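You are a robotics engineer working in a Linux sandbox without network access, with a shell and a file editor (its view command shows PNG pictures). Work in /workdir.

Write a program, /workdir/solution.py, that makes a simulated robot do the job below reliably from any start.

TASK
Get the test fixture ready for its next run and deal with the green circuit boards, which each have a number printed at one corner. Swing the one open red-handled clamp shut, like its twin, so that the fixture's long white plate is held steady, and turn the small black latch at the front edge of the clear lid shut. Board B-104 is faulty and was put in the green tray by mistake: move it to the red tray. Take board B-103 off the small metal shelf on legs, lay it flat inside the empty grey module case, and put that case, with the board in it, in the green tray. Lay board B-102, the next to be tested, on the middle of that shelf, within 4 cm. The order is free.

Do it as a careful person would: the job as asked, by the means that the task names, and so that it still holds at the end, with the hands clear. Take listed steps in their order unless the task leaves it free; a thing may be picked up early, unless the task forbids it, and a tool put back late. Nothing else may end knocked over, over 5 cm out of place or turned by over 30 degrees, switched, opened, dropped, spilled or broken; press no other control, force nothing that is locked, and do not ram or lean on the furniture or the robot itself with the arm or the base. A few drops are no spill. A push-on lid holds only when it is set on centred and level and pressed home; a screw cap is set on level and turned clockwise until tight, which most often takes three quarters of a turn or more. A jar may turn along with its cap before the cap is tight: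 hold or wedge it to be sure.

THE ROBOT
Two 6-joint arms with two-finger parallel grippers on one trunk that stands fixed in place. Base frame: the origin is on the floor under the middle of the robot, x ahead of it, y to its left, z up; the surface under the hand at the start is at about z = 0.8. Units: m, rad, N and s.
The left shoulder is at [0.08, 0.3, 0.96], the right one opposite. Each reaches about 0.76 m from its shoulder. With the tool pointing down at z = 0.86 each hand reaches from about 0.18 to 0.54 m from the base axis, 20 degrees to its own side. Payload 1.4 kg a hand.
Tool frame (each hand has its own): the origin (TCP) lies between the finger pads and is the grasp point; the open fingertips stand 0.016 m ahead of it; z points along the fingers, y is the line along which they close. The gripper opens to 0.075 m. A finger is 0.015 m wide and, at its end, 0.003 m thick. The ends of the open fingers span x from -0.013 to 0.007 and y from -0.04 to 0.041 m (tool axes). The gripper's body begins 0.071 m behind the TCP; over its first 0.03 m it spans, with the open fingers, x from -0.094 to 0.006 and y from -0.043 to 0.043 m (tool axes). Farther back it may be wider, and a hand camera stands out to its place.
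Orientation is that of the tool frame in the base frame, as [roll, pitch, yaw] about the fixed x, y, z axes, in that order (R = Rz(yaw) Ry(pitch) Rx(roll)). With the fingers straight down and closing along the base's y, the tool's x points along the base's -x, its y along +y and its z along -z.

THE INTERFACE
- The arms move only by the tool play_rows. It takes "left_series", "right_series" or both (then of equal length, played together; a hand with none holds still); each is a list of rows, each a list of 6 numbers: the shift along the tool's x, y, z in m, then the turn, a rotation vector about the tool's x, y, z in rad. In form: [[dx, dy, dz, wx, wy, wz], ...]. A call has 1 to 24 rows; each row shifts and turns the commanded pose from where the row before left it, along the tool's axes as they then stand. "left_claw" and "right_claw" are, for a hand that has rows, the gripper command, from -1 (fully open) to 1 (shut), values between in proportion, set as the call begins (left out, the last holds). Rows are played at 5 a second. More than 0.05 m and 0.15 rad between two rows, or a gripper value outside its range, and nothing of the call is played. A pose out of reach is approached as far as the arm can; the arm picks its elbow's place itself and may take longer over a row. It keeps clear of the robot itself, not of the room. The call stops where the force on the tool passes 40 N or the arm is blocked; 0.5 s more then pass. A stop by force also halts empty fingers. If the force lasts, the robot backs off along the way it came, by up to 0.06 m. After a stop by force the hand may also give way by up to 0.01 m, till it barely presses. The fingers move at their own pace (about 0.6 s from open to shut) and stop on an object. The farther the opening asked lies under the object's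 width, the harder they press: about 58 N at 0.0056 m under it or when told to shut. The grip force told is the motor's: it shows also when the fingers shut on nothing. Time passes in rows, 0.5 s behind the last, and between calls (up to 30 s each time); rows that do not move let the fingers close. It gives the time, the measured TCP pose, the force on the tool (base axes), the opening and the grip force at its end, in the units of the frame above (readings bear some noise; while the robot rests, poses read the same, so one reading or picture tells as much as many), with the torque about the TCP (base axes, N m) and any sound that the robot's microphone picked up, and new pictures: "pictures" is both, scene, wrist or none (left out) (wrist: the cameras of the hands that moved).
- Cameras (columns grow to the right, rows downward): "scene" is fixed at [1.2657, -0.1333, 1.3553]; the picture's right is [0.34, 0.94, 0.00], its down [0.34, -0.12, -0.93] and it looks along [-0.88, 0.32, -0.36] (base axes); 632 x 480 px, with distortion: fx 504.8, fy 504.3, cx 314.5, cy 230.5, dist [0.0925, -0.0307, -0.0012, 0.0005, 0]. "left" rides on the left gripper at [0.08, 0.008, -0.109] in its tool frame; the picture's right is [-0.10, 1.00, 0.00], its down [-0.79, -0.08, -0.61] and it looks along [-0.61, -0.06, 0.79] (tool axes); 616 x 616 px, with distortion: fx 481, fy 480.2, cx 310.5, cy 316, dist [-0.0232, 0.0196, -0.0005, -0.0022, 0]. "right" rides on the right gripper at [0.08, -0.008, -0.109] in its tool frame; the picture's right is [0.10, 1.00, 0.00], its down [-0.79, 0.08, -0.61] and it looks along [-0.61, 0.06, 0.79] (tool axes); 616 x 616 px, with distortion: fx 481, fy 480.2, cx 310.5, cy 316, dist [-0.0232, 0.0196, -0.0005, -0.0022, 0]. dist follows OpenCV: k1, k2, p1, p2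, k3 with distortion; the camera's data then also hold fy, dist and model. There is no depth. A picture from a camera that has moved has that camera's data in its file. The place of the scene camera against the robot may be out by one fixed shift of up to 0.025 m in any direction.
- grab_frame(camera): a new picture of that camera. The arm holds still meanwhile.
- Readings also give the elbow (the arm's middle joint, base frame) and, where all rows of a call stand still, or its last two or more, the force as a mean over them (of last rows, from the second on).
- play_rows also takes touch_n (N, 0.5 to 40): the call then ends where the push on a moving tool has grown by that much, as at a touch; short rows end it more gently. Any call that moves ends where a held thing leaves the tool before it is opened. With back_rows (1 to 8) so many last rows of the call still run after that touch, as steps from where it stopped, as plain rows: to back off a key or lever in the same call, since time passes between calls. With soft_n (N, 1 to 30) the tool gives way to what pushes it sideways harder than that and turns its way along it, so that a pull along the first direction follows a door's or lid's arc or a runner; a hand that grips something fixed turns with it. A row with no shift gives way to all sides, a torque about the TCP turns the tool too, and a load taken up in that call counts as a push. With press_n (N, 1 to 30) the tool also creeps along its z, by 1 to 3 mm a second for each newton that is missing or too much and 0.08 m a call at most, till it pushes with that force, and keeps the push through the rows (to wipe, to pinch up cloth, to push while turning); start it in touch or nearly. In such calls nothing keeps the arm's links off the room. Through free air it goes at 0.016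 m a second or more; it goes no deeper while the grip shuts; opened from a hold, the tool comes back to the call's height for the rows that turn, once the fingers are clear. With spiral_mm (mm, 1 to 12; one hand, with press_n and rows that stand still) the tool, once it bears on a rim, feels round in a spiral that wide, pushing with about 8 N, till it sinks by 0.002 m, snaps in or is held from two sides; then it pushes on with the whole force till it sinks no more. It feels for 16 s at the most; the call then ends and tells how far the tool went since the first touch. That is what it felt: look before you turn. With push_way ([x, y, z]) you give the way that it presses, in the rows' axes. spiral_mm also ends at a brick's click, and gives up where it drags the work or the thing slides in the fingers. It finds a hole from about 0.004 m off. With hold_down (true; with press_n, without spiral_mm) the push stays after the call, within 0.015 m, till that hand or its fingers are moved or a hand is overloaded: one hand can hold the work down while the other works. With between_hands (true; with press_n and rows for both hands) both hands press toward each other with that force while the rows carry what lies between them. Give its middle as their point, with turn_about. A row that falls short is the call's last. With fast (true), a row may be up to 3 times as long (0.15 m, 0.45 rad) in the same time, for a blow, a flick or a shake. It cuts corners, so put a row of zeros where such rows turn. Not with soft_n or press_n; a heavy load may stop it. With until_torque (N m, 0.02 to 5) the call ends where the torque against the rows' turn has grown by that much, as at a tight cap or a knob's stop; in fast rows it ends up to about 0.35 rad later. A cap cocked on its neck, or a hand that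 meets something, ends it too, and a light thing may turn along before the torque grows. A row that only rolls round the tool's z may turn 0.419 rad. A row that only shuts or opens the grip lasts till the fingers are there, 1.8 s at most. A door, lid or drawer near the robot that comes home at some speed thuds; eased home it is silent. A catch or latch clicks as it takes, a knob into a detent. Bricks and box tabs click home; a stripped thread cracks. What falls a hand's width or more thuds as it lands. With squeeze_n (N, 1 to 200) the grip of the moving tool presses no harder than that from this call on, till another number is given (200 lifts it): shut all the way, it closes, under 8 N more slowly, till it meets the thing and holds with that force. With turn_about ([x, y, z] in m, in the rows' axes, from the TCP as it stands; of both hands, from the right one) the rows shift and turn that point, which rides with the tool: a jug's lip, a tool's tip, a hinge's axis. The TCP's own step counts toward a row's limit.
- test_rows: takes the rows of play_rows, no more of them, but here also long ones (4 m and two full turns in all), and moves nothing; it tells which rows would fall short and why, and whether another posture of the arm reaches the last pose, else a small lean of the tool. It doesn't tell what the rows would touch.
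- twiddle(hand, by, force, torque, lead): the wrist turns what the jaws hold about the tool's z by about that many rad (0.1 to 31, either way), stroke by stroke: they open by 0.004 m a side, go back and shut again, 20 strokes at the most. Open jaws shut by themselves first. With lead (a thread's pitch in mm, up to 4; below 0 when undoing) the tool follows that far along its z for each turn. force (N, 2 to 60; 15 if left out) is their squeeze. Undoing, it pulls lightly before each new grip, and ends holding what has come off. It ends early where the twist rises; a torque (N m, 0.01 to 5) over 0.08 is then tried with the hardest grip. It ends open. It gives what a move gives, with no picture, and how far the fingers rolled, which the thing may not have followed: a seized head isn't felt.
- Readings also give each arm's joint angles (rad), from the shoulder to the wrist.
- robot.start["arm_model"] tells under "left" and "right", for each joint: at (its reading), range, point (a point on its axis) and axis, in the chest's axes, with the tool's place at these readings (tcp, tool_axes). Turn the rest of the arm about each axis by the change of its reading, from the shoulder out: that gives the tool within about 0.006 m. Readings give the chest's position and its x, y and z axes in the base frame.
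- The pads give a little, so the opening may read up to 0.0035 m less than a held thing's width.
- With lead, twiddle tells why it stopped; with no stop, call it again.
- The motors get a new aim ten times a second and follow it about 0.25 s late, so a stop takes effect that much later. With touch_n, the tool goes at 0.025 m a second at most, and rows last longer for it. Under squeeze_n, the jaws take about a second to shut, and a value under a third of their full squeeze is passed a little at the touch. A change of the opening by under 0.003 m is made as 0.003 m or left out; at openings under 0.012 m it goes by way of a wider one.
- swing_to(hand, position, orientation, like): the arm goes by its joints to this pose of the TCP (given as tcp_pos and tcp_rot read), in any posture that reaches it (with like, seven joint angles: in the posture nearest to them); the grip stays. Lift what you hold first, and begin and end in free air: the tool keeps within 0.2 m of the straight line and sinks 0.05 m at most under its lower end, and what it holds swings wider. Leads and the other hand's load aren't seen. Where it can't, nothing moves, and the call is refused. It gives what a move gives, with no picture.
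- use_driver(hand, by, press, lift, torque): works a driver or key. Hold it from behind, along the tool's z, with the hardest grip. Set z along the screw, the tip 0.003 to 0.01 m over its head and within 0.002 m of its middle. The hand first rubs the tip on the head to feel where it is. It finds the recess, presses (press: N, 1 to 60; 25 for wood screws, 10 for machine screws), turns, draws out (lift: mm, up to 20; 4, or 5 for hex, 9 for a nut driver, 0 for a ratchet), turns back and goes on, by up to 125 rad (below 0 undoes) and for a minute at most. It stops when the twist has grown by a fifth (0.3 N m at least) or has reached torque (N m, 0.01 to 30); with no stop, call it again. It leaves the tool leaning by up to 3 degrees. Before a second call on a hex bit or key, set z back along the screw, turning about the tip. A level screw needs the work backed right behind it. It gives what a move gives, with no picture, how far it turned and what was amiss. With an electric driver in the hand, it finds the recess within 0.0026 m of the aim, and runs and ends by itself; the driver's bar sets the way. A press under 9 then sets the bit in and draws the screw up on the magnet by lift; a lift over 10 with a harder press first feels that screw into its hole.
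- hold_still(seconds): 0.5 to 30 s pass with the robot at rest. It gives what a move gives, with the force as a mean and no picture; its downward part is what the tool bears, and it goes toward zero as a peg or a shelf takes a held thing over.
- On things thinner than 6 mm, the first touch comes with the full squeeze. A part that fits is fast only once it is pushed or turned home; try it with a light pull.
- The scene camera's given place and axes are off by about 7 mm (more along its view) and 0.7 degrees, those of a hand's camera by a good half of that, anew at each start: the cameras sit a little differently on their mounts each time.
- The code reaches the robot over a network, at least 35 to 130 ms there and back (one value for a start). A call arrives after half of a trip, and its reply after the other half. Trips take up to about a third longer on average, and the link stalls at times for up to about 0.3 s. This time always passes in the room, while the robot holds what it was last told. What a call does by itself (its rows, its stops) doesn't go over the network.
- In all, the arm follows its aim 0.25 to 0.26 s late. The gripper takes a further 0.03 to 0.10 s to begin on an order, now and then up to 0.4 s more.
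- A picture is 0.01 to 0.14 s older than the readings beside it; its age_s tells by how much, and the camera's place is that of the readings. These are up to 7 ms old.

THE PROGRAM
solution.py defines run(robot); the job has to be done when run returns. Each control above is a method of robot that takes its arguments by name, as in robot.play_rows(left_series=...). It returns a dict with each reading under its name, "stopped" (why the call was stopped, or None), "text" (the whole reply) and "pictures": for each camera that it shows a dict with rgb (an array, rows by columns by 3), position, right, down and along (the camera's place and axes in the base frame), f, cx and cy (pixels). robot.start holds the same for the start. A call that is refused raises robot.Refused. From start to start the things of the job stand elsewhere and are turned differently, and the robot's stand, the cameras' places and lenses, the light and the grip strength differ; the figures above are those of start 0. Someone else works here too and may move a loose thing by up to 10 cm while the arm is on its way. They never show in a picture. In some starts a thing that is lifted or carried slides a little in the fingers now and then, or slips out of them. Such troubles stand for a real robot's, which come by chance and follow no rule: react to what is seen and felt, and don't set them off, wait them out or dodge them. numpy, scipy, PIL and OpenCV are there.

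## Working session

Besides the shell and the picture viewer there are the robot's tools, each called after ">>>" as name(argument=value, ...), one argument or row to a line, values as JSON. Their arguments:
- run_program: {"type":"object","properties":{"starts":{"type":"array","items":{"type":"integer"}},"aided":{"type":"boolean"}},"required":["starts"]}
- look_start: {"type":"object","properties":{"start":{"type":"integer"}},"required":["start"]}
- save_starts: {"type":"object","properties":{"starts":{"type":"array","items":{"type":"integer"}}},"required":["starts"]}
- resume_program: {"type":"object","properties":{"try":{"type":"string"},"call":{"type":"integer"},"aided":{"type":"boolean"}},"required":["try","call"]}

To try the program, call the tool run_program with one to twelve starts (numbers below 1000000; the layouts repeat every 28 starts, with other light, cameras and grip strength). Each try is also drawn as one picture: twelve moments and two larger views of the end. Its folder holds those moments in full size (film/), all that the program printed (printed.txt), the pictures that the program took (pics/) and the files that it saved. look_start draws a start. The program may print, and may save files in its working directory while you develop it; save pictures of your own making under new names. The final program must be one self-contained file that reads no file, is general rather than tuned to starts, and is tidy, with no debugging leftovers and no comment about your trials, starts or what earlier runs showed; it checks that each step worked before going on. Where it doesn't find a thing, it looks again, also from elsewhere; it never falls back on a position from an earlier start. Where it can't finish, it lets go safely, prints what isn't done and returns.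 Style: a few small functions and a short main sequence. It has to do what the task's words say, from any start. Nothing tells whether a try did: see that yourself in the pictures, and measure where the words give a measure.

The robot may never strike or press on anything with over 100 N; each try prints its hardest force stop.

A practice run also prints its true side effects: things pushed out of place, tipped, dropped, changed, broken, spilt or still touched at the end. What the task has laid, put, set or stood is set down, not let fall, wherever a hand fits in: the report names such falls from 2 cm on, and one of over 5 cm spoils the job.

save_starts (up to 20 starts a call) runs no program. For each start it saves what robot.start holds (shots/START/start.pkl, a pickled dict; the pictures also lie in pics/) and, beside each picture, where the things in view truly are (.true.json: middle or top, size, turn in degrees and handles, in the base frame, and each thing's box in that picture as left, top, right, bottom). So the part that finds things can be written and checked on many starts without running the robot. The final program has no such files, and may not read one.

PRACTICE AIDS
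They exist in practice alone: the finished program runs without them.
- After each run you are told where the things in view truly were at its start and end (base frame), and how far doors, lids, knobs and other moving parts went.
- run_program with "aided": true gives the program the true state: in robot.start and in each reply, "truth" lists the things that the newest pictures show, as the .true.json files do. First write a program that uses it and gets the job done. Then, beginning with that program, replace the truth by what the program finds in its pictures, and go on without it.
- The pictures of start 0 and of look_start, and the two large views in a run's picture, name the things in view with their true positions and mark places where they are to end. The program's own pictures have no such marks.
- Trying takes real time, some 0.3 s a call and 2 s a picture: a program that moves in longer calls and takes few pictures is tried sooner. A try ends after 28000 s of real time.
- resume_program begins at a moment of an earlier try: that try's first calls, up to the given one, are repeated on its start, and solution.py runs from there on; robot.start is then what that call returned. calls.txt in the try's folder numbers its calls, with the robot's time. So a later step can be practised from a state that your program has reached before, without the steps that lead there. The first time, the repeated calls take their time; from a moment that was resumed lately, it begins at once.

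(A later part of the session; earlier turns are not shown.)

```bash
cd /workdir && cat src/p0.py src/p2.py
```

```text
from collections import Counter, namedtuple
from contextlib import suppress
from functools import cache
from itertools import accumulate, product

import cv2
import numpy as np
from scipy.optimize import least_squares
from scipy.sparse.csgraph import dijkstra
from scipy.spatial.transform import Rotation

inv = np.linalg.inv
norm = np.linalg.norm
DEG = np.pi / 180


class Trouble(Exception):
    """A step didn't work out; it may be tried again."""


def pose(xyz=(0, 0, 0), rot=None):
    """Homogeneous transform(s) from position(s) and rotation vector(s)."""
    xyz, rot = np.broadcast_arrays(np.asarray(xyz, float), np.zeros(3) if rot is None else rot)
    T = np.zeros(xyz.shape[:-1] + (4, 4))
    T[..., :3, :3] = Rotation.from_rotvec(rot.reshape(-1, 3).copy()).as_matrix().reshape(xyz.shape + (3,))
    T[..., :3, 3], T[..., 3, 3] = xyz, 1
    return T


def turn(axis, angle):
    """Turn(s) about the x, y or z axis (0, 1, 2)."""
    i, j = (axis + 1) % 3, (axis + 2) % 3
    T = np.tile(np.eye(4), np.shape(angle) + (1, 1))
    T[..., i, i] = T[..., j, j] = np.cos(angle)
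    T[..., j, i], T[..., i, j] = np.sin(angle), -np.sin(angle)
    return T


def shift(x=0., y=0., z=0.):
    T = np.eye(4)
    T[:3, 3] = x, y, z
    return T


def six(T):
    """Position and rotation vector of a transform."""
    rot = Rotation.from_matrix(T[..., :3, :3].reshape(-1, 3, 3)).as_rotvec()
    return np.concatenate([T[..., :3, 3], rot.reshape(T.shape[:-2] + (3,))], -1)


def apply(T, points):
    return np.asarray(points, float) @ np.swapaxes(T[..., :3, :3], -1, -2) + (T[..., None, :3, 3] if T.ndim > 2 else T[:3, 3])


def aim(azimuth, tilt, roll=0.):
    """Tool orientation: leaning from straight down by tilt toward azimuth, rolled about the fingers."""
    return turn(2, azimuth) @ turn(1, np.pi - np.asarray(tilt)) @ turn(2, roll)


def at(xyz, T):
    T = np.array(T)
    T[..., :3, 3] = xyz
    return T
from p1 import *

ERRORS = np.array([.01, .02, .02, .04, .04, .04, .01, .005, .005, .005, .02, .002, .002, .002, .003, .007, .007, .007])
BACKLASH = np.array([.002, 0, 0, 0, .0014, 0])
FRICTION, FRICTION_PER_M = np.array([.0035, .002, .006, .003, .005, .005]), np.array([0, .02, 0, 0, 0, 0])
LEAST_BEND, STRETCH = 0.13, np.array([0, -0.5, 1, -0.5, 0, 0])


class Arm:
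    """One arm: its kinematics, corrected by the errors found so far, and its moves.

    Joints: azimuth, three pitches, wrist yaw, roll. Errors: joint offsets, base shift and turn, hand shift, camera turn.
    """

    def __init__(self, robot, side):
        self.robot, self.side, self.errors, self.lag = robot, side, np.zeros(len(ERRORS)), np.zeros(6)
        self.held, self.clicks = None, 0
        model, chest, real = robot.start["arm_model"][side], robot.start["chest position"], [0, 1, 3, 4, 5, 6]
        p, axis = np.array(model["point"])[real] + chest, np.array(model["axis"])[real]
        s = np.sign(axis[0, 2])
        self.sign, self.zero = np.array([s, 1, 1, 1, s, s]), np.array([0, 0, 0, 0, np.pi / 2, 0])
        self.limits = np.sort((np.array(model["range"])[real] - self.zero[:, None]) * self.sign[:, None])
        wrist, q = p[5] + axis[5] * ((p[4] - p[5]) @ axis[5]), self.angles(model["at"])
        self.base = np.r_[p[0, :2], p[1, 2]]
        self.length = [norm(b - a) for a, b in zip([self.base, *p[1:4]], [*p[1:4], wrist])]
        self.bend = q[1] + q[2] - np.arccos((p[3, 2] - p[2, 2]) / self.length[2])
        self.hand = shift(*np.array(model["tool_axes"]) @ (np.add(model["tcp"], chest) - wrist))
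        self.q = self.angles(robot.start[side + "_joint angles"])
        self.read(robot.start)
        data = robot.start["pictures"][side]
        axes = Rotation.from_matrix(np.c_[data["right"], data["down"], data["along"]])
        self.mount = inv(self.tool()) @ pose(data["position"], axes.as_rotvec())

    def angles(self, reading):
        return (np.array(reading)[[0, 1, 3, 4, 5, 6]] - self.zero) * self.sign

    def read(self, reply):
        motors = self.angles(reply[self.side + "_joint angles"])
        self.q, self.gap = np.clip(self.q, motors - BACKLASH, motors + BACKLASH), reply[self.side + "_finger_gap"]

    def frames(self, q, errors=None):
        """Frames of elbow, wrist pitch, wrist centre and tool at these joint readings."""
        errors, (l0, l1, l2, l3) = self.errors if errors is None else errors, self.length
        q = np.moveaxis(q + errors[..., :6], -1, 0)
        shoulder = pose(self.base + errors[..., 6:9], errors[..., 9:12]) @ turn(2, q[0]) @ shift(x=l0) @ turn(1, q[1])
        elbow = shoulder @ shift(z=l1) @ turn(1, q[2] - self.bend)
        pitch = elbow @ shift(z=l2) @ turn(1, q[3] + self.bend)
        wrist = pitch @ shift(z=l3) @ turn(0, q[4])
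        return elbow, pitch, wrist, wrist @ turn(2, q[5]) @ self.hand @ pose(errors[..., 12:15])

    def tool(self):
        return self.frames(self.q)[-1]

    def lens(self, errors=None):
        """The camera in the tool's frame."""
        return pose(rot=(self.errors if errors is None else errors)[..., 15:]) @ self.mount

    def camera(self, q, errors=None):
        return self.frames(q, errors)[-1] @ self.lens(errors)

    def solve(self, T):
        """Joint readings for tool pose(s), and the reach in m that is left (below zero: can't be reached)."""
        l0, l1, l2, l3 = self.length
        T = inv(pose(self.base + self.errors[6:9], self.errors[9:12])) @ T @ inv(self.hand @ pose(self.errors[12:15]))
        w = T[..., :3, 3]
        azimuth = np.arctan2(w[..., 1], w[..., 0])
        R = turn(2, -azimuth) @ T
        pitch = np.arctan2(R[..., 0, 2], R[..., 2, 2]) % (2 * np.pi)
        r, z = np.hypot(w[..., 0], w[..., 1]) - l0 - l3 * np.sin(pitch), w[..., 2] - l3 * np.cos(pitch)
        d = np.hypot(r, z)
        elbow = np.arccos(np.clip((d * d - l1 * l1 - l2 * l2) / (2 * l1 * l2), -1, np.cos(LEAST_BEND)))
        upper = np.arctan2(r, z) - np.arctan2(l2 * np.sin(elbow), l1 + l2 * np.cos(elbow))
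        q = np.stack([azimuth, upper, elbow + self.bend, pitch - upper - elbow - self.bend,
                      -np.arcsin(np.clip(R[..., 1, 2], -1, 1)), np.arctan2(R[..., 1, 0], R[..., 1, 1])], -1) - self.errors[:6]
        play = np.minimum(q - self.limits[:, 0], self.limits[:, 1] - q).min(-1)
        return q, np.minimum(l1 + l2 - d, 0.1 * play)

    def between(self, A, B, step=0.03):
        """Poses from A to B, on an arc about the shoulder and turning evenly."""
        ends = np.array([A, B])[:, :3, 3] - self.base
        ends = np.c_[np.arctan2(ends[:, 1], ends[:, 0]), np.hypot(ends[:, 0], ends[:, 1]), ends[:, 2]]
        start = turn(2, -ends[0, 0]) @ A
        rot, way = six(inv(start) @ turn(2, -ends[1, 0]) @ B)[3:], ends[1] - ends[0]
        rows = int(max(norm(way * (ends[:, 1].max(), 1, 1)), 0.25 * (norm(rot) + abs(way[0]))) / step) + 1
        t = np.arange(1, rows + 1)[:, None] / rows
        azimuth, r, z = (ends[0] + t * way).T
        return at(self.base + np.c_[r * np.cos(azimuth), r * np.sin(azimuth), z], turn(2, azimuth) @ start @ pose(rot=t * rot))

    def play(self, rows, **options):
        try:
            reply = self.robot.play_rows(**{self.side + "_series": np.asarray(rows).tolist()}, **options)
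        except self.robot.Refused as refusal:
            raise Trouble(refusal)
        self.read(reply)
        self.clicks += "click" in reply["text"]
        return reply

    def follow(self, poses, **options):
        """Move through the poses, each joint aimed ahead by as much as its friction holds it back.

        Near full stretch the pitch joints jerk and stop anywhere within their friction, so they get no lead and are corrected gently.
        """
        def ahead(lag, dq):
            return np.where(abs(dq) > 0.004 / len(path), np.sign(dq) * np.maximum(band, lag * np.sign(dq)), lag)

        for first in range(0, len(poses), 22):
            path = np.vstack([self.q, self.solve(poses[first:first + 22])[0]])
            friction = FRICTION + FRICTION_PER_M * norm(poses[first:first + 22][-1, :2, 3] - self.base[:2])
            band, most = BACKLASH + friction * (1 if len(path) > 2 else 0.65), friction + 0.007
            jerky = np.outer(path[:, 2] - self.bend < 0.4, STRETCH) != 0
            aims = path + ~jerky * list(accumulate(np.diff(path, axis=0), ahead, initial=self.lag.clip(-most, most)))
            aims[0] = self.q + self.lag
            rows = six(inv(self.frames(aims[:-1], 0 * ERRORS)[-1]) @ self.frames(aims[1:], 0 * ERRORS)[-1])
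            parts = np.maximum(norm(rows[:, :3], axis=1) / 0.049, norm(rows[:, 3:], axis=1) / 0.149)
            stopped = self.play(np.vstack([rows / np.maximum(parts, 1)[:, None], np.zeros((2, 6))]), **options)["stopped"]
            trace(self, path, aims, stopped)  #DEV
            lag = (aims[-1] - self.q) * (not stopped)
            self.lag = np.where(jerky[-1], 0.6 * lag + 0.4 * lag[2] * STRETCH, lag.clip(-most, most))
            if stopped:
                raise Trouble(stopped)

    def go(self, T, step=0.03, **options):
        self.follow(self.between(self.tool(), T, step), **options)

    def settle(self, T, tolerance, tries=4):
        """Go slowly to T and correct for what friction leaves; returns how far off the tool stays."""
        for _ in range(tries):
            self.go(T, 0.006)
            note("settle", (self.tool() - T)[:3, 3] * 1000, six(inv(T) @ self.tool())[3:] / DEG)  #DEV
            if alike(self.tool(), T, tolerance, 0.015):
                break
        return norm((self.tool() - T)[:3, 3])

    def open_to(self, gap):
        """Open or shut the fingers; a gap of zero grips."""
        if abs(gap - self.gap) > 0.002:
            self.play(np.zeros((5, 6)), **{self.side + "_claw": float(np.clip(1 - gap / 0.0375, -1, 1))})

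    def picture(self):
        return Picture(self.robot.grab_frame(camera=self.side)["pictures"][self.side], self)

    def find_fingertips(self, pics):
        """Shift the camera's mount so that the open fingertips lie where the pictures show them."""
        brightest, seen = np.max([pic.rgb.mean(2) for pic in pics], 0), []
        tips = apply(inv(self.mount), [(0.006, side * (self.gap / 2 + 0.0015), 0.016) for side in (-1, 1)])
        for u, v in pics[0].project(tips).astype(int):
            window = brightest[v - 45:v + 70, u - 45:u + 45]
            dark = window < (np.percentile(window[-20:], 10) + np.median(window[:20])) / 2
            labels = cv2.connectedComponents(dark.astype(np.uint8))[1]
            rows, columns = np.nonzero(labels == np.bincount(labels[-1], dark[-1]).argmax())
            top = rows < rows.min() + 6
            seen.append((u - 45 + columns[top].mean(), v - 48.2 + rows[top].mean()))
        fit = least_squares(lambda t: (pics[0].project(tips - t) - seen).ravel(), np.zeros(3))
        if np.abs(fit.fun).max() < 3 and norm(fit.x) < 0.025:
            self.mount = self.mount @ shift(*fit.x)
        for pic in pics:
            pic.mask_hand()
```

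```bash
cd /workdir && cat src/p5.py src/p6.py
```

```text
from p4 import *

SURVEY = [(-15, .16, 1.02, 12), (20, .16, 1.02, 12), (55, .16, 1.02, 12), (55, .2, 1.07, 21), (25, .2, 1.07, 21),
          (-5, .2, 1.07, 21), (0, .22, 1.12, 31), (35, .22, 1.12, 31), (30, .35, 1.18, 40), (0, .35, 1.18, 40)]
TRAY_FLOOR = shift(z=0.0034)


def polar(arm, inward, r, z, tilt):
    azimuth = -np.sign(arm.base[1]) * inward * DEG
    return at((arm.base[0] + r * np.cos(azimuth), arm.base[1] + r * np.sin(azimuth), z), aim(azimuth, tilt * DEG))


def home(arm):
    return polar(arm, -35, 0.2, 1.03, 15)


def best_view(arm, point, distance, obstacles, aside=0.):
    """The cost of the best tool pose that has the point in clear sight, and that pose."""
    swing, tilt, far = (grid.ravel() for grid in np.meshgrid(np.arange(-90, 91, 15) * DEG, np.arange(0, 61, 10) * DEG, (0.85, 1, 1.2, 1.45)))
    poses = at(point, aim(bearing(arm, point) + swing, tilt)) @ pose(-apply(arm.lens(), np.outer(far * distance, (0, -0.28, 1))))
    sight = (poses @ arm.lens())[:, :3, 3] - point
    cost = 3 * abs(far - 1) + 0.5 * (swing - aside) ** 2 + 2 * tilt ** 2
    clear = obstacles.distance(point + sight[:, None] * np.linspace(0.3, 1, 8)[:, None]).min(1) > 0.025
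    cost[~clear | (obstacles.room(arm, poses, arm.gap) < 2 * MARGIN) | (arm.solve(poses)[1] < 0.005)] = np.inf
    return cost.min(), poses[cost.argmin()]


class World:
    """What is known of the things around the robot, and the arms that move among them."""

    def __init__(self, robot):
        self.arms, self.things = [Arm(robot, side) for side in ("left", "right")], {}
        self.sightings, self.seen, self.busy, self.drift = [], {}, self.arms, np.zeros(3)
        self.pic, self.chance = None, np.random.default_rng(0)

    def station(self):
        """The frame of the fixed things: the shelf's, shifted by what a hand finds at the fixture."""
        return pose(self.drift) @ self.things["shelf"].pose

    def obstacles(self, arm, without=None):
        """All that the arm must keep clear of, while the other arm is at home."""
        other, = (other for other in self.arms if other is not arm)
        fixed = STATION + [box for name, box in LEVER_BOXES.items() if name != without]
        station = (self.station(), fixed) if "shelf" in self.things else (np.eye(4), UNEXPLORED)
        parked = pose(other.base, (0, 0, bearing(other, home(other)[:3, 3]))), [(-130, 290, -70, 70, 40, 400)]
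        return Obstacles([(frame, np.divide(boxes, 1000)) for frame, boxes in ((np.eye(4), ROOM), station, parked)]
                         + [(thing.pose, thing.shape.boxes) for name, thing in self.things.items() if name != without])

    def travel(self, arm, goal):
        """Send the other arm home, then take this one to the goal."""
        for mover, target in [(other, home(other)) for other in self.busy if other is not arm] + [(arm, goal)]:
            legs = route(mover, target, self.obstacles(mover))
            if legs is None:
                raise Trouble("no free way")
            for leg in legs:
                mover.go(leg)
        self.busy = [arm]

    def look_round(self, shifted=0.):
        """A round of pictures by both hands."""
        pics = []
        for arm in self.arms:
            arm.open_to(0.075)
            for inward, *view in SURVEY:
                self.travel(arm, polar(arm, inward + shifted, *view))
                pics.append(arm.picture())
        return pics

    def views(self, arm, things, sides):
        """Pictures from each side of whichever of the things the arm sees best."""
        for aside in sides:
            cost, view = min((best_view(arm, thing.pose[:3, 3], 0.3, self.obstacles(arm), aside) for thing in things), key=lambda v: v[0])
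            if np.isfinite(cost):
                self.travel(arm, view)
                yield arm.picture()

    def calibrate_on_shelf(self, arm):
        """Make sure of an arm's calibration near the fixture."""
        shelf, self.drift = self.things["shelf"], np.zeros(3)
        for pic in self.views(arm, [shelf], (-0.6, 0.6)):
            guess = inv(pic.camera()) @ shelf.pose
            fits = [fit_near(pic, shelf, self.things.values()), *search(pic, SHELF, SHELF_TOP, [WIDE])]
            fits = [fit._replace(pose=SHELF.nearest_twin(fit.pose, guess)) for fit in fits if fit.score > 0.45]
            self.sightings += [sighting(pic, shelf, fit) for fit in fits if alike(fit.pose, guess, 0.05, 0.15)][:1]
            note("shelf view", *fits, *[(pic.camera() @ fit.pose - shelf.pose)[:3, 3] * 1000 for fit in fits])  #DEV
            calibrate(self.sightings, (100, 30, 10, 4, 3))

    def survey(self, shifted):
        """Calibrate the arms and find the things of the job."""
        pics, things = self.look_round(shifted), {}
        for arm in self.arms:
            arm.find_fingertips([pic for pic in pics if pic.arm is arm])
        sightings = calibrate_on_boards(pics)
        for arm in self.arms[::-1] if sightings else ():
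            pics += self.views(arm, {s.thing for s in sightings}, (0, -0.7, 0.7)[:max(0, 6 - sum(s.arm is arm for s in sightings))])
        self.sightings = calibrate_on_boards(pics)
        for name, shape, z in (("shelf", SHELF, SHELF_TOP), ("green tray", GREEN_TRAY, TABLE), ("red tray", RED_TRAY, TABLE), ("case", CASE, TABLE)):
            places = locate(pics, shape, z)
            if not places:
                raise Trouble(f"the {name} was not found")
            things[name] = Thing(shape, shape.nearest_twin(places[0], np.eye(4)))
        things["B-104"], things["B-103"] = Thing(BOARD, things["green tray"].pose @ TRAY_FLOOR), Thing(BOARD, things["shelf"].pose)
        loose = [s.thing.pose for s in self.sightings if not alike(s.thing.pose, things["B-104"].pose, 0.1, 4)]
        if not loose:
            raise Trouble("B-102 was not found")
        self.things = {**things, "B-102": Thing(BOARD, levelled(min(loose, key=lambda T: norm(T[:2, 3])), TABLE))}

    def look(self, arm, wanted=None):
        """Take a picture and learn from it; returns whether it shows the wanted thing, which is also sought around its last place."""
        self.pic = pic = arm.picture()
        things = list(self.things.values())
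        if arm.held and not arm.held.grip.edge_on:
            fit = fit_held(pic)
            note("held", fit, *([] if fit.pose is None else [(arm.lens() @ fit.pose - arm.held.pose)[:3, 3] * 1000]))  #DEV
            arm.held.pose = arm.lens() @ fit.pose if fit.score else arm.held.pose
        fits = {name: (best_fit if name == wanted else fit_near)(pic, thing, things) for name, thing in self.things.items()}
        fits = {name: fit for name, fit in fits.items() if fit.score > 0.4 and fit.share > 0.3 or fit.score and name == wanted}
        self.sightings += [sighting(pic, self.things[name], fit) for name, fit in fits.items()
                           if alike(pic.camera() @ fit.pose, self.things[name].pose, 0.02, 0.1)]
        calibrate(self.sightings, (10, 4, 3))
        self.seen = {name: levelled(pic.camera() @ fit.pose, TABLE if self.things[name].shape.rough else None) for name, fit in fits.items()}
        if wanted in fits and not alike(self.seen[wanted], self.things[wanted].pose, 0.004, 0.04):
            note("MOVED", wanted, (self.seen[wanted] - self.things[wanted].pose)[:3, 3] * 1000)  #DEV
            self.things[wanted] = Thing(self.things[wanted].shape, self.seen[wanted], 0.003)
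            self.sightings.append(sighting(pic, self.things[wanted], fits[wanted]))
        report(self, pic, fits, wanted)  #DEV
        return wanted in fits

    def look_about(self, name):
        """Try for a good look at a thing, at its last place and then round about it."""
        thing = self.things[name]
        for x, y, aside in (0, 0, 0), (0, 0, 0.7), (-.08, 0, 0), (.08, 0, 0), (0, -.1, -0.4), (0, .1, 0.4):
            point, distance = thing.pose[:3, 3] + (x, y, 0), 0.19 + 1.7 * thing.shape.half[0]
            views = {arm: best_view(arm, point, distance, self.obstacles(arm), aside) for arm in self.arms}
            arm = min(views, key=lambda arm: views[arm][0] - 0.3 * (arm in self.busy))
            if np.isfinite(views[arm][0]):
                self.travel(arm, views[arm][1])
                if self.look(arm, name):
                    return True
        return False

    def find(self, name):
        """Get a good look at a thing, searching the whole table if it isn't near its last place."""
        lost = self.things[name]
        if self.look_about(name):
            return
        others = [thing for thing in self.things.values() if thing is not lost]
        places = locate(self.look_round(self.chance.uniform(-10, 10)), lost.shape, TABLE + 0.002, others)
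        for place in [T for T in places if unclaimed(T, lost, others) and alike(levelled(lost.pose, TABLE), T, 0.4, 4)][:2]:
            self.things[name] = Thing(lost.shape, place, 0.003)
            if self.look_about(name):
                return
        self.things[name] = lost
        raise Trouble(f"{name} was not found")
from p5 import *

Grip = namedtuple("Grip", "pose width cost edge_on")
BOARD_GRIPS = [(10, -3, 4, 90, 45.8, 0), (5, 3.2, 4, 0, 58.2, 1)]
CASE_GRIPS = [(64, 0, 3, 0, 26, 0), (-50.6, 0, 6, 90, 3.2, 0.5)]
YAWS = turn(2, np.arange(0, 360, 15) * DEG)
SEATS = shift(z=0.0018) @ YAWS[::12]


@cache
def grips(shape):
    """Ways to hold the shape, from rows of: fingertips' x, y, z (mm), azimuth (degrees), width (mm), cost.

    Leaning far gives reach, but then the camera sees the load edge-on and can't tell its pose.
    """
    def clear(grip):
        fingers = apply(grip.pose, np.array(finger_points(opening(grip)))[:, :3] / 1000)
        return Obstacles([(np.eye(4), shape.boxes)]).distance(fingers).min() > 0.0017

    return list(filter(clear, [
        Grip(shift(x / 1000, y / 1000, z / 1000 + 0.006 * abs(np.sin(tilt)) + 0.013 * max(tilt - 0.9, 0)) @ aim(azimuth * DEG + flip, tilt) @ shift(z=-0.016),
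             width / 1000, cost + (tilt / 0.6) ** 2, tilt > 45 * DEG)
        for x, y, z, azimuth, width, cost in (BOARD_GRIPS if shape is BOARD else CASE_GRIPS)
        for flip in (0, np.pi) for tilt in np.arange(-20, 71, 10) * DEG]))


def walled(support):
    return support not in (None, "shelf")


def opening(grip):
    return grip.width + 0.014


def hover(T):
    return shift(z=0.03) @ T @ shift(z=-0.02)


def effort(arm, poses, gap, obstacles, slack=0.):
    """How awkward each tool pose is, coming from above; infinite where the hand can't get there."""
    reach = np.minimum(arm.solve(poses)[1], arm.solve(hover(poses))[1]) + slack
    cost, fine = np.full(reach.shape, np.inf), reach > 0.003
    fine[fine] = obstacles.room(arm, poses[fine], gap) + slack > 0.001
    room = obstacles.room(arm, hover(poses[fine]), gap) + slack
    cost[fine] = np.where(room > 0.004, 0.02 / reach[fine] + 0.01 / np.clip(room, 0.004, 0.03), np.inf)
    return cost


def efforts(world, shape, places, without=None):
    """The effort for each arm, grip and place of the shape."""
    return np.array([[effort(arm, places @ grip.pose, opening(grip), obstacles) + grip.cost / 2 for grip in grips(shape)]
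                     for arm, obstacles in ((arm, world.obstacles(arm, without)) for arm in world.arms)])


def spots(world, name, shape):
    """Free places to put a thing down for a while: on the table near both arms or, for a board, on the empty shelf."""
    others = [thing for other, thing in world.things.items() if other not in (name, "shelf")]
    taken = Obstacles([(thing.pose, np.c_[thing.shape.boxes.min((0, 2)), thing.shape.boxes.max((0, 2))]) for thing in others]
                      + [(world.station(), np.divide(STATION, 1000))])
    places = np.array([shift(x, y, TABLE) @ yaw for x in np.arange(0.24, 0.45, 0.04) for y in np.arange(-0.32, 0.33, 0.04) for yaw in YAWS[::2]])
    places = list(places[taken.distance(apply(places, shape.ends[:, 0])).min(1) > 0.015])
    if shape is BOARD and all(thing.height < SHELF_TOP - 0.02 for thing in others):
        places += [levelled(world.station()) @ shift(-0.022, y) @ yaw for y in (-0.02, 0.02) for yaw in YAWS[::2]]
    return np.array(places)


def plan(world, name, support, goals, failed):
    """The arm and grip for the next move of a thing, unlike those that failed, and the spots to go by if it can't go straight to a goal."""
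    thing = world.things[name]
    start, end = efforts(world, thing.shape, thing.pose[None])[..., 0], efforts(world, thing.shape, goals, name).min(-1)
    end[:, [grip.edge_on and walled(support) for grip in grips(thing.shape)]] = np.inf
    for arm, bad in failed:
        start[world.arms.index(arm)] += [0.7 * alike(grip.pose, bad.pose, 0.01, 0.2) + 0.5 * (grip is bad) for grip in grips(thing.shape)]
    rest = end
    if (start + end).min() > 6:
        places = spots(world, name, thing.shape)
        middle = efforts(world, thing.shape, places, name)
        detour = 0.5 + 1.5 * sum(norm(places[:, :3, 3] - T[:3, 3], axis=1) for T in (thing.pose, goals[0]))
        for _ in range(2):
            via = middle + detour + (middle + rest[..., None]).min((0, 1))
            rest = np.minimum(end, via.min(-1))
    best = np.unravel_index((start + rest).argmin(), start.shape)
    plan.dbg = [start[best], rest[best], end[best]]  #DEV
    if np.isinf(start[best] + rest[best]):
        raise Trouble("no grip leads to its goal")
    return world.arms[best[0]], grips(thing.shape)[best[1]], places[via[best] < rest[best] + 0.3] if rest[best] < end[best] else None


class Load:
    """A thing in the hand, and its pose in the tool's frame."""

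    def __init__(self, name, shape, where, grip):
        self.name, self.shape, self.grip = name, shape, grip
        self.pose = self.pinched(where)

    def pinched(self, T):
        """The pose next to T in which the thing sits centred and square between the pads."""
        return pose(*(six(T @ self.grip.pose) * (1, 0, 1, 0, 1, 0)).reshape(2, 3)) @ inv(self.grip.pose)


def grips_well(arm, grip):
    return max(grip.width - 0.0045, 0.0008) < arm.gap < grip.width + 0.002


def lift(arm):
    start = arm.tool()
    arm.follow(np.concatenate([arm.between(start, shift(z=0.02) @ start, 0.007), arm.between(shift(z=0.02) @ start, hover(start), 0.01)]))


def pick(world, arm, name, grip):
    """Take a thing up, from where a last look shows it."""
    arm.open_to(opening(grip))
    world.travel(arm, hover(world.things[name].pose @ grip.pose))
    if not (world.look(arm, name) and alike(hover(world.seen[name] @ grip.pose), arm.tool(), 0.02, 0.2)):
        raise Trouble("it is no longer where it was")
    where = world.seen[name]
    arm.settle(shift(z=0.02) @ where @ grip.pose, 0.002)
    if arm.settle(where @ grip.pose, 0.0015, 2) > 0.005:
        raise Trouble("the fingers don't get down beside it")
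    arm.open_to(0)
    note("gripped", arm.gap * 1000, grip.width * 1000)  #DEV
    if not grips_well(arm, grip):
        arm.open_to(opening(grip))
        raise Trouble("the grip missed")
    arm.held = Load(name, world.things.pop(name).shape, inv(arm.tool()) @ where, grip)
    lift(arm)
    world.look(arm)


def easiest(world, arm, goals):
    """The index of the goal for the held thing that the hand gets to best."""
    poses = goals @ inv(arm.held.pose)
    cost = effort(arm, poses, opening(arm.held.grip), world.obstacles(arm), 0.004)
    if np.isinf(cost.min()):
        raise Trouble("the goal is out of reach with this grip")
    return (cost + 0.1 * norm(arm.solve(poses)[0] - arm.q, axis=1)).argmin()


def sight_past_load(world, arm, support, near):
    """Look at the support from beside the pose near, where the load hides the least of it."""
    def worth(T):
        seen = edges_in_view(world.pic, thing.shape, inv(T @ arm.lens()) @ thing.pose, blockers(world.pic, []))
        return min(seen[lengthwise].mean(), seen[~lengthwise].mean()) - norm((T - near)[:3, 3] * (1, 1, 3))

    thing, steps = world.things[support], (-0.06, -0.03, 0, 0.03, 0.06)
    lengthwise, poses = np.ptp(thing.shape.ends[..., 0], axis=1) > 0, pose(list(product(steps, steps, (0, 0.03, 0.06)))) @ near
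    poses = poses[(world.obstacles(arm).room(arm, poses, arm.gap, arm.held) > MARGIN) & (arm.solve(poses)[1] > 0.003)]
    for view in sorted([near, *poses], key=worth)[::-4][:3]:
        note("vantage", (view - near)[:3, 3] * 1000, worth(view))  #DEV
        world.travel(arm, view)
        if world.look(arm, support):
            return
    raise Trouble(f"the {support} is no longer where it was")


def release(world, arm, z=None):
    held, arm.held = arm.held, None
    world.things[held.name] = Thing(held.shape, levelled(arm.tool() @ held.pose, z), 0.003)
    arm.open_to(opening(held.grip))
    lift(arm)
    world.look(arm, held.name)


def lower(world, arm, target):
    """Lower the load by short steps, which the joints follow best; returns how high above its target it comes to rest."""
    for height in (0.025, 0.02, 0.016, 0.012, 0.006, -0.001):
        if height > 0.015:
            world.look(arm)
        arm.go(shift(z=height) @ target(), 0.006)
        note("lower", height, (arm.tool() - target())[:3, 3] * 1000, six(inv(target()) @ arm.tool())[3:] / DEG)  #DEV
        above = (arm.tool() - target())[2, 3]
        if above > height + 0.004 and height < 0.015:
            break
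    return above


def place(world, arm, support, places):
    """Set the held thing down at one of the places, which are given in its support's frame (None: the base frame)."""
    def goals():
        return levelled(world.things[support].pose) @ places if support else places

    def target():
        return goals()[goal] @ inv(arm.held.pose)

    for _ in range(5):
        goal = easiest(world, arm, goals())
        if walled(support):
            sight_past_load(world, arm, support, hover(target()))
            goal = easiest(world, arm, goals())
        world.travel(arm, hover(target()))
        if lower(world, arm, target) < (0.006 if support == "case" else 0.013):
            return release(world, arm)
        lift(arm)
    raise Trouble("it doesn't go down into its place")


def recover(world):
    """After a trouble: note where a lost load fell, lift the hands clear, and set down what is still held."""
    world.seen = {}
    for arm in world.busy:
        if arm.held and not grips_well(arm, arm.held.grip):
            over_shelf = SHELF.half[0] > abs((inv(world.station()) @ arm.tool() @ arm.held.pose)[:2, 3]).max()
            release(world, arm, SHELF_TOP if over_shelf else TABLE)
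        if world.obstacles(arm).room(arm, arm.tool()[None], arm.gap, arm.held)[0] < MARGIN:
            lift(arm)
        if arm.held:
            world.look(arm)
            place(world, arm, None, spots(world, arm.held.name, arm.held.shape))


def bring(world, name, support, places, tolerance):
    """Bring a thing to one of the places in its support's frame (None: the base frame), unless it is seen there."""
    troubled, failed = False, []
    for _ in range(14):
        try:
            if troubled:
                recover(world)
            for wanted in (support, name):
                if wanted and wanted not in world.seen:
                    world.find(wanted)
            goals = world.things[support].pose @ places if support else places
            off = six(inv(goals) @ world.things[name].pose)
            if ((norm(off[:, :2], axis=1) < tolerance) & (abs(off[:, 2]) < 0.004) & (abs(off[:, 5]) < 0.2)).any():
                return True
            arm, grip, between = plan(world, name, support, goals, failed[1:])
            failed.append((arm, grip))
            note("PLAN", name, arm.side, grip.width, np.arccos(-grip.pose[2, 2]) / DEG, between is not None, np.hstack(plan.dbg))  #DEV
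            pick(world, arm, name, grip)
            place(world, arm, *((support, places) if between is None else (None, between)))
            troubled, failed = False, []
        except Trouble as trouble:
            print(f"{name}: {trouble}")
            troubled = True
    put_down_here(world)
    return False


def put_down_here(world):
    """The last resort for what a hand still holds: lower it until it touches, and let go."""
    for arm in (arm for arm in world.arms if arm.held):
        with suppress(Trouble):
            arm.go(shift(z=TABLE - (arm.tool() @ arm.held.pose)[2, 3]) @ arm.tool(), 0.005, touch_n=12)
        with suppress(Trouble):
            release(world, arm)


def ready_case(world):
    """Move the empty case to where a board goes in well, if it doesn't lie so."""
    with suppress(Trouble):
        world.find("case")
    now = efforts(world, BOARD, world.things["case"].pose @ SEATS).min()
    note("case ease", now)  #DEV
    if now > 1.35:
        places = spots(world, "case", CASE)
        ease = np.min([efforts(world, BOARD, places @ seat, "case")[:, [grip.width < 0.05 for grip in grips(BOARD)]] for seat in SEATS], (0, 1, 2))
        ease += 1.5 * norm(places[:, :3, 3] - world.things["case"].pose[:3, 3], axis=1)
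        bring(world, "case", None, places[ease < ease.min() + 0.15], 0.02)


def fill_case(world):
    return bring(world, "B-103", "case", SEATS, 0.005)


def stow_case(world):
    """Put the case in the green tray, with the board as a part of it on the way."""
    seat = inv(world.things["case"].pose) @ world.things.pop("B-103").pose
    world.things["case"].shape = FULL_CASE
    stowed = bring(world, "case", "green tray", TRAY_FLOOR @ YAWS[[0, 1, 2, 10, 11, 12, 13, 14, 22, 23]] @ shift(-0.006), 0.025)
    world.things["case"].shape, world.things["B-103"] = CASE, Thing(BOARD, world.things["case"].pose @ seat, 0.003)
    return stowed
```

```bash
cd /workdir && cat src/p3.py src/p4.py; ls runs | tail -12; cat /tmp/lv.sh /tmp/g.sh
```

```text
from p2 import *

WIDE, NEAR = [.005, .005, .008, .04, .04, .04], [.004, .004, .002, .008, .008, .04]
Sighting = namedtuple("Sighting", "arm q thing pose whitening")


class Thing:
    """A thing where it lies now, with how surely (m) its height is known."""

    def __init__(self, shape, where, slack=0.0005):
        self.shape, self.pose, self.height, self.slack = shape, where, where[2, 3], slack


def levelled(T, z=None):
    return shift(*T[:2, 3], T[2, 3] if z is None else z) @ turn(2, np.arctan2(T[1, 0] - T[0, 1], T[0, 0] + T[1, 1]))


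def sighting(pic, thing, fit):
    noise = inv(fit.information) + np.diag([0.0005 + 0.002 * fit.pose[2, 3]] * 3 + [0.004] * 3) ** 2 * (25 if thing.shape.rough else 1)
    return Sighting(pic.arm, pic.q, thing, fit.pose, np.linalg.cholesky(inv(noise)).T)


def calibrate(sightings, doubts=(4, 3)):
    """Fit the arms' errors and the things' poses to all sightings; the odd ones out count for less."""
    n, arms, things = len(ERRORS), *(list(dict.fromkeys(getattr(s, key) for s in sightings)) for key in ("arm", "thing"))
    cuts = np.cumsum([0] + [n] * len(arms) + [6] * len(things))
    slot = {item: np.arange(a, b) for item, a, b in zip(arms + things, cuts, cuts[1:])}
    nudge = np.eye(n + 7)[:, 1:] * 1e-6
    nudged = pose(nudge[:, n:n + 3], nudge[:, n + 3:])
    for doubt in doubts if sightings else ():
        weights = np.concatenate([ERRORS ** -2] * len(arms) + [np.array([1, 1, t.slack, 10 * t.slack, 10 * t.slack, 10]) ** -2 for t in things])
        H = np.diag(weights)
        g = weights * np.concatenate([arm.errors for arm in arms] + [six(inv(levelled(t.pose, t.height)) @ t.pose) for t in things])
        for s in sightings:
            r = six(inv(s.arm.camera(s.q, s.arm.errors + nudge[:, :n]) @ s.pose) @ s.thing.pose @ nudged) @ s.whitening.T
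            J, weight, index = (r[1:] - r[0]) / 1e-6, 1 / (1 + r[0] @ r[0] / doubt ** 2), np.r_[slot[s.arm], slot[s.thing]]
            H[np.ix_(index, index)] += weight * J @ J.T
            g[index] += weight * J @ r[0]
        step = -np.linalg.solve(H, g)
        for arm in arms:
            arm.errors = arm.errors + step[slot[arm]]
        for thing in things:
            thing.pose = thing.pose @ pose(*step[slot[thing]].reshape(2, 3))


def blockers(pic, things, but=None):
    """What may hide an edge, in the camera's frame."""
    held = [(pic.arm.held.shape, inv(pic.arm.lens()) @ pic.arm.held.pose)] if pic.arm.held else []
    return held + [(thing.shape, inv(pic.camera()) @ thing.pose) for thing in things if thing is not but]


def fit_near(pic, thing, things):
    """The thing's fit where it is thought to be; a fit that strays from there counts as a miss."""
    guess = inv(pic.camera()) @ thing.pose
    if not 0.05 < guess[2, 3] < 0.62:
        return NO_FIT
    fit = fit_edges(pic, thing.shape, guess, NEAR, blockers(pic, things, thing), colours=False)
    return fit if fit.pose is None or alike(guess, fit.pose, 0.008 + 0.015 * guess[2, 3], 0.1) else fit._replace(score=0)


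def fit_held(pic):
    """The held thing's fit; between the finger pads it can only slide and swivel, and mostly it stays put."""
    def trust(fit):
        T = lens @ fit.pose
        slid, swivelled = norm(six(inv(held.pose) @ T).reshape(2, 3), axis=1)
        return fit.score - 50 * norm((held.pinched(T) - T)[:3, 3]) - 4 * slid - 0.8 * swivelled

    held, lens = pic.arm.held, pic.arm.lens()
    across = np.abs(held.pose[1, :3])
    spread = np.r_[0.004 - 0.0036 * across, 0.005 + 0.06 * across]
    slides = [(0, 0, 0, 0.3), (0, 0, 0, 1), *product((-0.005, 0.003), (0.003, 0.011), (-0.12, 0.12), [1]), (0, 0.006, 0, 1), (0, 0.013, 0, 1)]
    fits = [fit_edges(pic, held.shape, inv(lens) @ pose((x, 0, z), (0, swivel, 0)) @ held.pinched(held.pose), width * spread, colours=False)
            for x, z, swivel, width in slides]
    return max((fit for fit in fits if fit.score > 0.35), key=trust, default=NO_FIT)


def unclaimed(where, thing, things):
    """Whether no other thing of this one's kind is known to lie there."""
    return not any(alike(other.pose, where, 0.045, 4) for other in things if other.shape is thing.shape and other is not thing)


def fits_around(pic, thing, things):
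    """Fits of the thing's shape within a hand's length of its last place, or fallen from there to the table."""
    found = []
    for z in (thing.height, TABLE) if thing.height > TABLE + 0.02 and thing.shape is not SHELF else (thing.height,):
        for fit in search(pic, thing.shape, z, (NEAR, WIDE), blockers(pic, things, thing)):
            where = pic.camera() @ fit.pose
            if fit.share > 0.3 and norm((where - thing.pose)[:2, 3]) < 0.17 and -0.007 < where[2, 3] - z < 0.014 and unclaimed(where, thing, things):
                found.append(fit._replace(pose=thing.shape.nearest_twin(fit.pose, inv(pic.camera()) @ thing.pose)))
    return found


def best_fit(pic, thing, things):
    """The thing's fit where it was or, if one is clearly better, where it has been moved to."""
    def doubt(fit):
        return 0.1 * (not alike(pic.camera() @ fit.pose, thing.pose, 0.025, 0.3))

    def merit(fit):
        return fit.score * fit.share ** 0.3 - doubt(fit) - 12 * min(abs((pic.camera() @ fit.pose)[2, 3] - thing.height), 0.004)

    fits = [fit_near(pic, thing, things), *fits_around(pic, thing, things)]
    return max((fit for fit in fits if fit.score and fit.score - doubt(fit) > 0.33), key=merit, default=NO_FIT)


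def locate(pics, shape, z, things=()):
    """Where the shape lies flat at height z: the places that the pictures vote for, the surest first."""
    votes = []
    for pic in (pic for pic in pics if pic.camera()[2, 3] > z + 0.1):
        for fit in search(pic, shape, z, [NEAR], blockers(pic, things)):
            T = pic.camera() @ fit.pose
            if abs(T[2, 3] - z) < 0.012 and T[2, 2] > 0.997:
                votes.append(((fit.score - 0.3) * fit.share, pic, levelled(T, z)))

    def support(T):
        agree = [(vote, pic) for vote, pic, other in votes if alike(shape.nearest_twin(other, T), T, 0.025, 0.15)]
        return sum({pic: vote for vote, pic in sorted(agree, key=lambda a: a[0])}.values())

    places = []
    for vote, _, T in sorted(votes, key=lambda v: -support(v[2]) - v[0]):
        places += [] if any(alike(T, other, 0.05, 4) for other in places) else [T]
    locate.dbg = [support(T) for T in places]  #DEV
    return places


def calibrate_on_boards(pics):
    """A first calibration, from the boards that the pictures show at about the table's height."""
    boards, sightings = [], []
    for pic in pics:
        pic.boards = search(pic, BOARD, TABLE, [WIDE]) if pic.boards is None else pic.boards
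        for fit in pic.boards:
            place = levelled(pic.camera() @ fit.pose, TABLE + 0.002)
            if fit.score > 0.55 and fit.share > 0.42:
                boards += [] if any(alike(b.pose, place, 0.07, 0.3) for b in boards) else [Thing(BOARD, place, 0.002)]
                sightings.append(sighting(pic, min(boards, key=lambda b: norm(b.pose - place)), fit))
    calibrate(sightings, (100, 30, 10, 5, 3, 3))
    return sightings
from p3 import *

ROOM = [(-500, 2000, -2000, 2000, 0, 800), (-200, 165, -700, 700, 800, 878), (-30, 107, -67, 67, 800, 1700),
        (0, 139, 230, 370, 800, 1020), (0, 139, -370, -230, 800, 1020)]
UNEXPLORED = [(480, 2000, -2000, 2000, 800, 1000), (0, 2000, -2000, 2000, 800, 830)]
STATION = [(-64, 64, -64, 64, -30, 0), *[(x - 8, x + 8, y - 8, y + 8, -161, 0) for x in (-48, 48) for y in (-48, 48)],
           (85, 400, -640, 218, -161, -81), (100, 300, -414, 108, -161, -31), (82, 120, -259, -149, -81, -11),
           (170, 400, -344, 41, -81, 39), (-88, 33, 129, 211, -161, -137), (-100, 30, 241, 341, -161, -126),
           (-105, -75, 265, 295, -161, -76), (-120, 75, 361, 680, -161, -96), (-105, -55, 395, 445, -161, -71),
           (35, 70, 361, 680, -161, 0), (200, 290, 311, 420, -161, 9), (-50, 150, 680, 850, -161, 200),
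           (-345, -205, 535, 850, -161, -135), (-95, 15, -555, -445, -161, -147), (-70, 110, -800, -620, -161, -135)]
LEVER_BOXES = {"clamp": (178, 202, 105, 215, -81, 35), "latch": (62, 94, -304, -256, -81, -15)}
MARGIN = 0.012


def finger_points(gap):
    """Points (x, y, z in mm, and a radius of zero) on the fingers."""
    return [(x, side * (500 * gap + y), z, 0) for side in (-1, 1) for z in (16, 12, 8, 4, 0, -5, -12, -20, -30, -45)
            for x in np.linspace(6, np.interp(z, (-60, -30, 16), (-94, -40, -6)), 3) for y in (0, np.interp(z, (-60, 16), (25, 3)))]


def hand_spheres(arm, gap):
    """Spheres (x, y, z, radius in mm) that cover the fingers, the gripper and its camera."""
    plate = [(x, y * max(500 * gap + 14, 27), -72, 19) for x in np.linspace(-84, -4, 4) for y in np.linspace(-1, 1, 5)]
    return finger_points(gap) + plate + [(-44, 0, z, 37) for z in (-105, -135, -165)] + [(*1000 * arm.mount[:3, 3], 24), (50, 0, -109, 18), (15, 0, -109, 25)]


def arm_spheres(arm, q, gap):
    """Centres and radii of spheres that cover the arm from the elbow on, at joint readings q."""
    elbow, pitch, wrist, tool = arm.frames(q)
    parts = [(elbow, [(0, 0, z, 48) for z in np.linspace(0, 1000 * arm.length[2], 7)]), (pitch, [(0, 0, 0, 55)]),
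             (wrist, [(x, 0, 0, 42) for x in (0, -40, -72)]), (tool, hand_spheres(arm, gap))]
    centres = np.concatenate([apply(frame, np.array(spheres)[:, :3] / 1000) for frame, spheres in parts], -2)
    return centres, np.concatenate([np.array(spheres)[:, 3] / 1000 for _, spheres in parts])


class Obstacles:
    """Groups of boxes, each group in a frame of its own."""

    def __init__(self, groups):
        self.groups = [(inv(frame), np.array(boxes, np.float32).reshape(-1, 3, 2)) for frame, boxes in groups]

    def distance(self, points):
        """From each point to the nearest box; below zero inside one."""
        nearest = np.full(points.shape[:-1], 1, np.float32)
        for frame, boxes in self.groups:
            local = (frame[:3, :3] @ points.reshape(-1, 3).T + frame[:3, 3:]).astype(np.float32)
            for box in boxes:
                out = np.maximum(box[:, :1] - local, local - box[:, 1:])
                distance = np.sqrt((np.maximum(out, 0) ** 2).sum(0)) + np.minimum(out.max(0), 0)
                nearest = np.minimum(nearest, distance.reshape(nearest.shape))
        return nearest

    def room(self, arm, poses, gap, load=None, sag=0.):
        """How far the arm and its load stay from everything at each tool pose, if all but the fingers sag; -1 out of reach."""
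        q, reach = arm.solve(poses)
        room, reached = np.full(reach.shape, -1.), reach > -0.003
        if reached.any():
            centres, radii = arm_spheres(arm, q[reached], gap)
            room[reached] = (self.distance(centres - np.outer(radii > 0, (0, 0, sag))) - radii - 0.6 * sag * (radii > 0)).min(-1)
            if load:
                room[reached] = np.minimum(room[reached], self.distance(apply(poses[reached] @ load.pose, load.shape.ends[:, 0])).min(-1))
        return room


def bearing(arm, point):
    return np.arctan2(point[..., 1] - arm.base[1], point[..., 0] - arm.base[0])


def waypoints(arm, T):
    """Poses drawn back and raised from T; a load stays as level as it is."""
    radial = bearing(arm, T[:3, 3])
    turns = [T, turn(2, radial - np.arctan2(-T[0, 1], T[1, 1])) @ T] + ([] if arm.held else [aim(radial, 0.3), aim(radial, 0.8)])
    return [at(T[:3, 3] + (-back * np.cos(radial), -back * np.sin(radial), up), R)
            for R in turns for back in (-0.06, 0, 0.05, 0.11, 0.2) for up in (0, 0.03, 0.07, 0.13, 0.2)]


def route(arm, goal, obstacles):
    """The legs of a free way to the goal, or None; a load is carried low."""
    def room(poses):
        return obstacles.room(arm, poses, arm.gap, arm.held)

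    def free(poses):
        allowed = room(ends) - 0.002 + 0.2 * norm(poses[:, None, :3, 3] - ends[:, :3, 3], axis=2)
        return (room(poses) > np.clip(allowed.min(1), -0.5, MARGIN)).all()

    ends = np.array([arm.tool(), goal])
    nodes = np.array(waypoints(arm, ends[0]) + waypoints(arm, goal))
    nodes = np.concatenate([ends, nodes[room(nodes) > MARGIN]])
    features = np.c_[nodes[:, :3, 3], 0.05 * arm.solve(nodes)[0]]
    height = (nodes[:, 2, 3] - TABLE) * (10 if arm.held else 0)
    cost, checked = norm(features[:, None] - features, axis=2) * (1 + height[:, None] + height) + 0.05, set()
    for _ in range(600 if room(ends)[1] > -0.01 else 0):
        length, after = dijkstra(cost, indices=1, return_predecessors=True)
        if np.isinf(length[0]):
            break
        stops = [0]
        while stops[-1] != 1:
            stops.append(after[stops[-1]])
        for leg in set(zip(stops, stops[1:])) - checked:
            checked.add(leg)
            if not free(arm.between(*nodes[list(leg)], 0.015)):
                cost[leg] = cost[leg[::-1]] = np.inf
        if np.isfinite(cost[stops[:-1], stops[1:]]).all():
            return nodes[stops[1:]]
022_start134
022_start135
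022_start136
022_start139
023_start132
024_start132
025_start132
026_start140
026_start143
026_start148
026_start163
027_start132
lv(){ grep -E "lever|stroke|lean|push option|settle|>>>" /workdir/runs/$1/notes.txt | sed 's/  */ /g; s/\[ /[/g' | awk -v stop="${2:-lever latch}" '/push option/{f=1} $0~stop{exit} f' | awk '/stroke|lean|settle/{split($0,a,/[][]/); printf "%s%s[%s]%s ", (p?"":"[" a[2] "]"), substr($2,1,2), a[4], ($2!="settle"&&$NF==1?"CLICK":""); p=1; next} {if(p)print ""; p=0; print substr($0,1,125)}' | grep -v "option.* 3[0-9]\.[0-9]* \[" | sed -E 's/(-?[0-9]+)\.[0-9]?([] ])/\1\2/g'; }
g(){ grep -E "$4" /workdir/runs/$1/notes.txt | sed 's/  */ /g; s/\[ /[/g' | cut -c1-${5:-150} | awk -F'[][]' -v a=$2 -v b=$3 '{n=($2+0>0 && $0 !~ /^>>>/)?$2+0:n} n>=a && n<=b'; }
```

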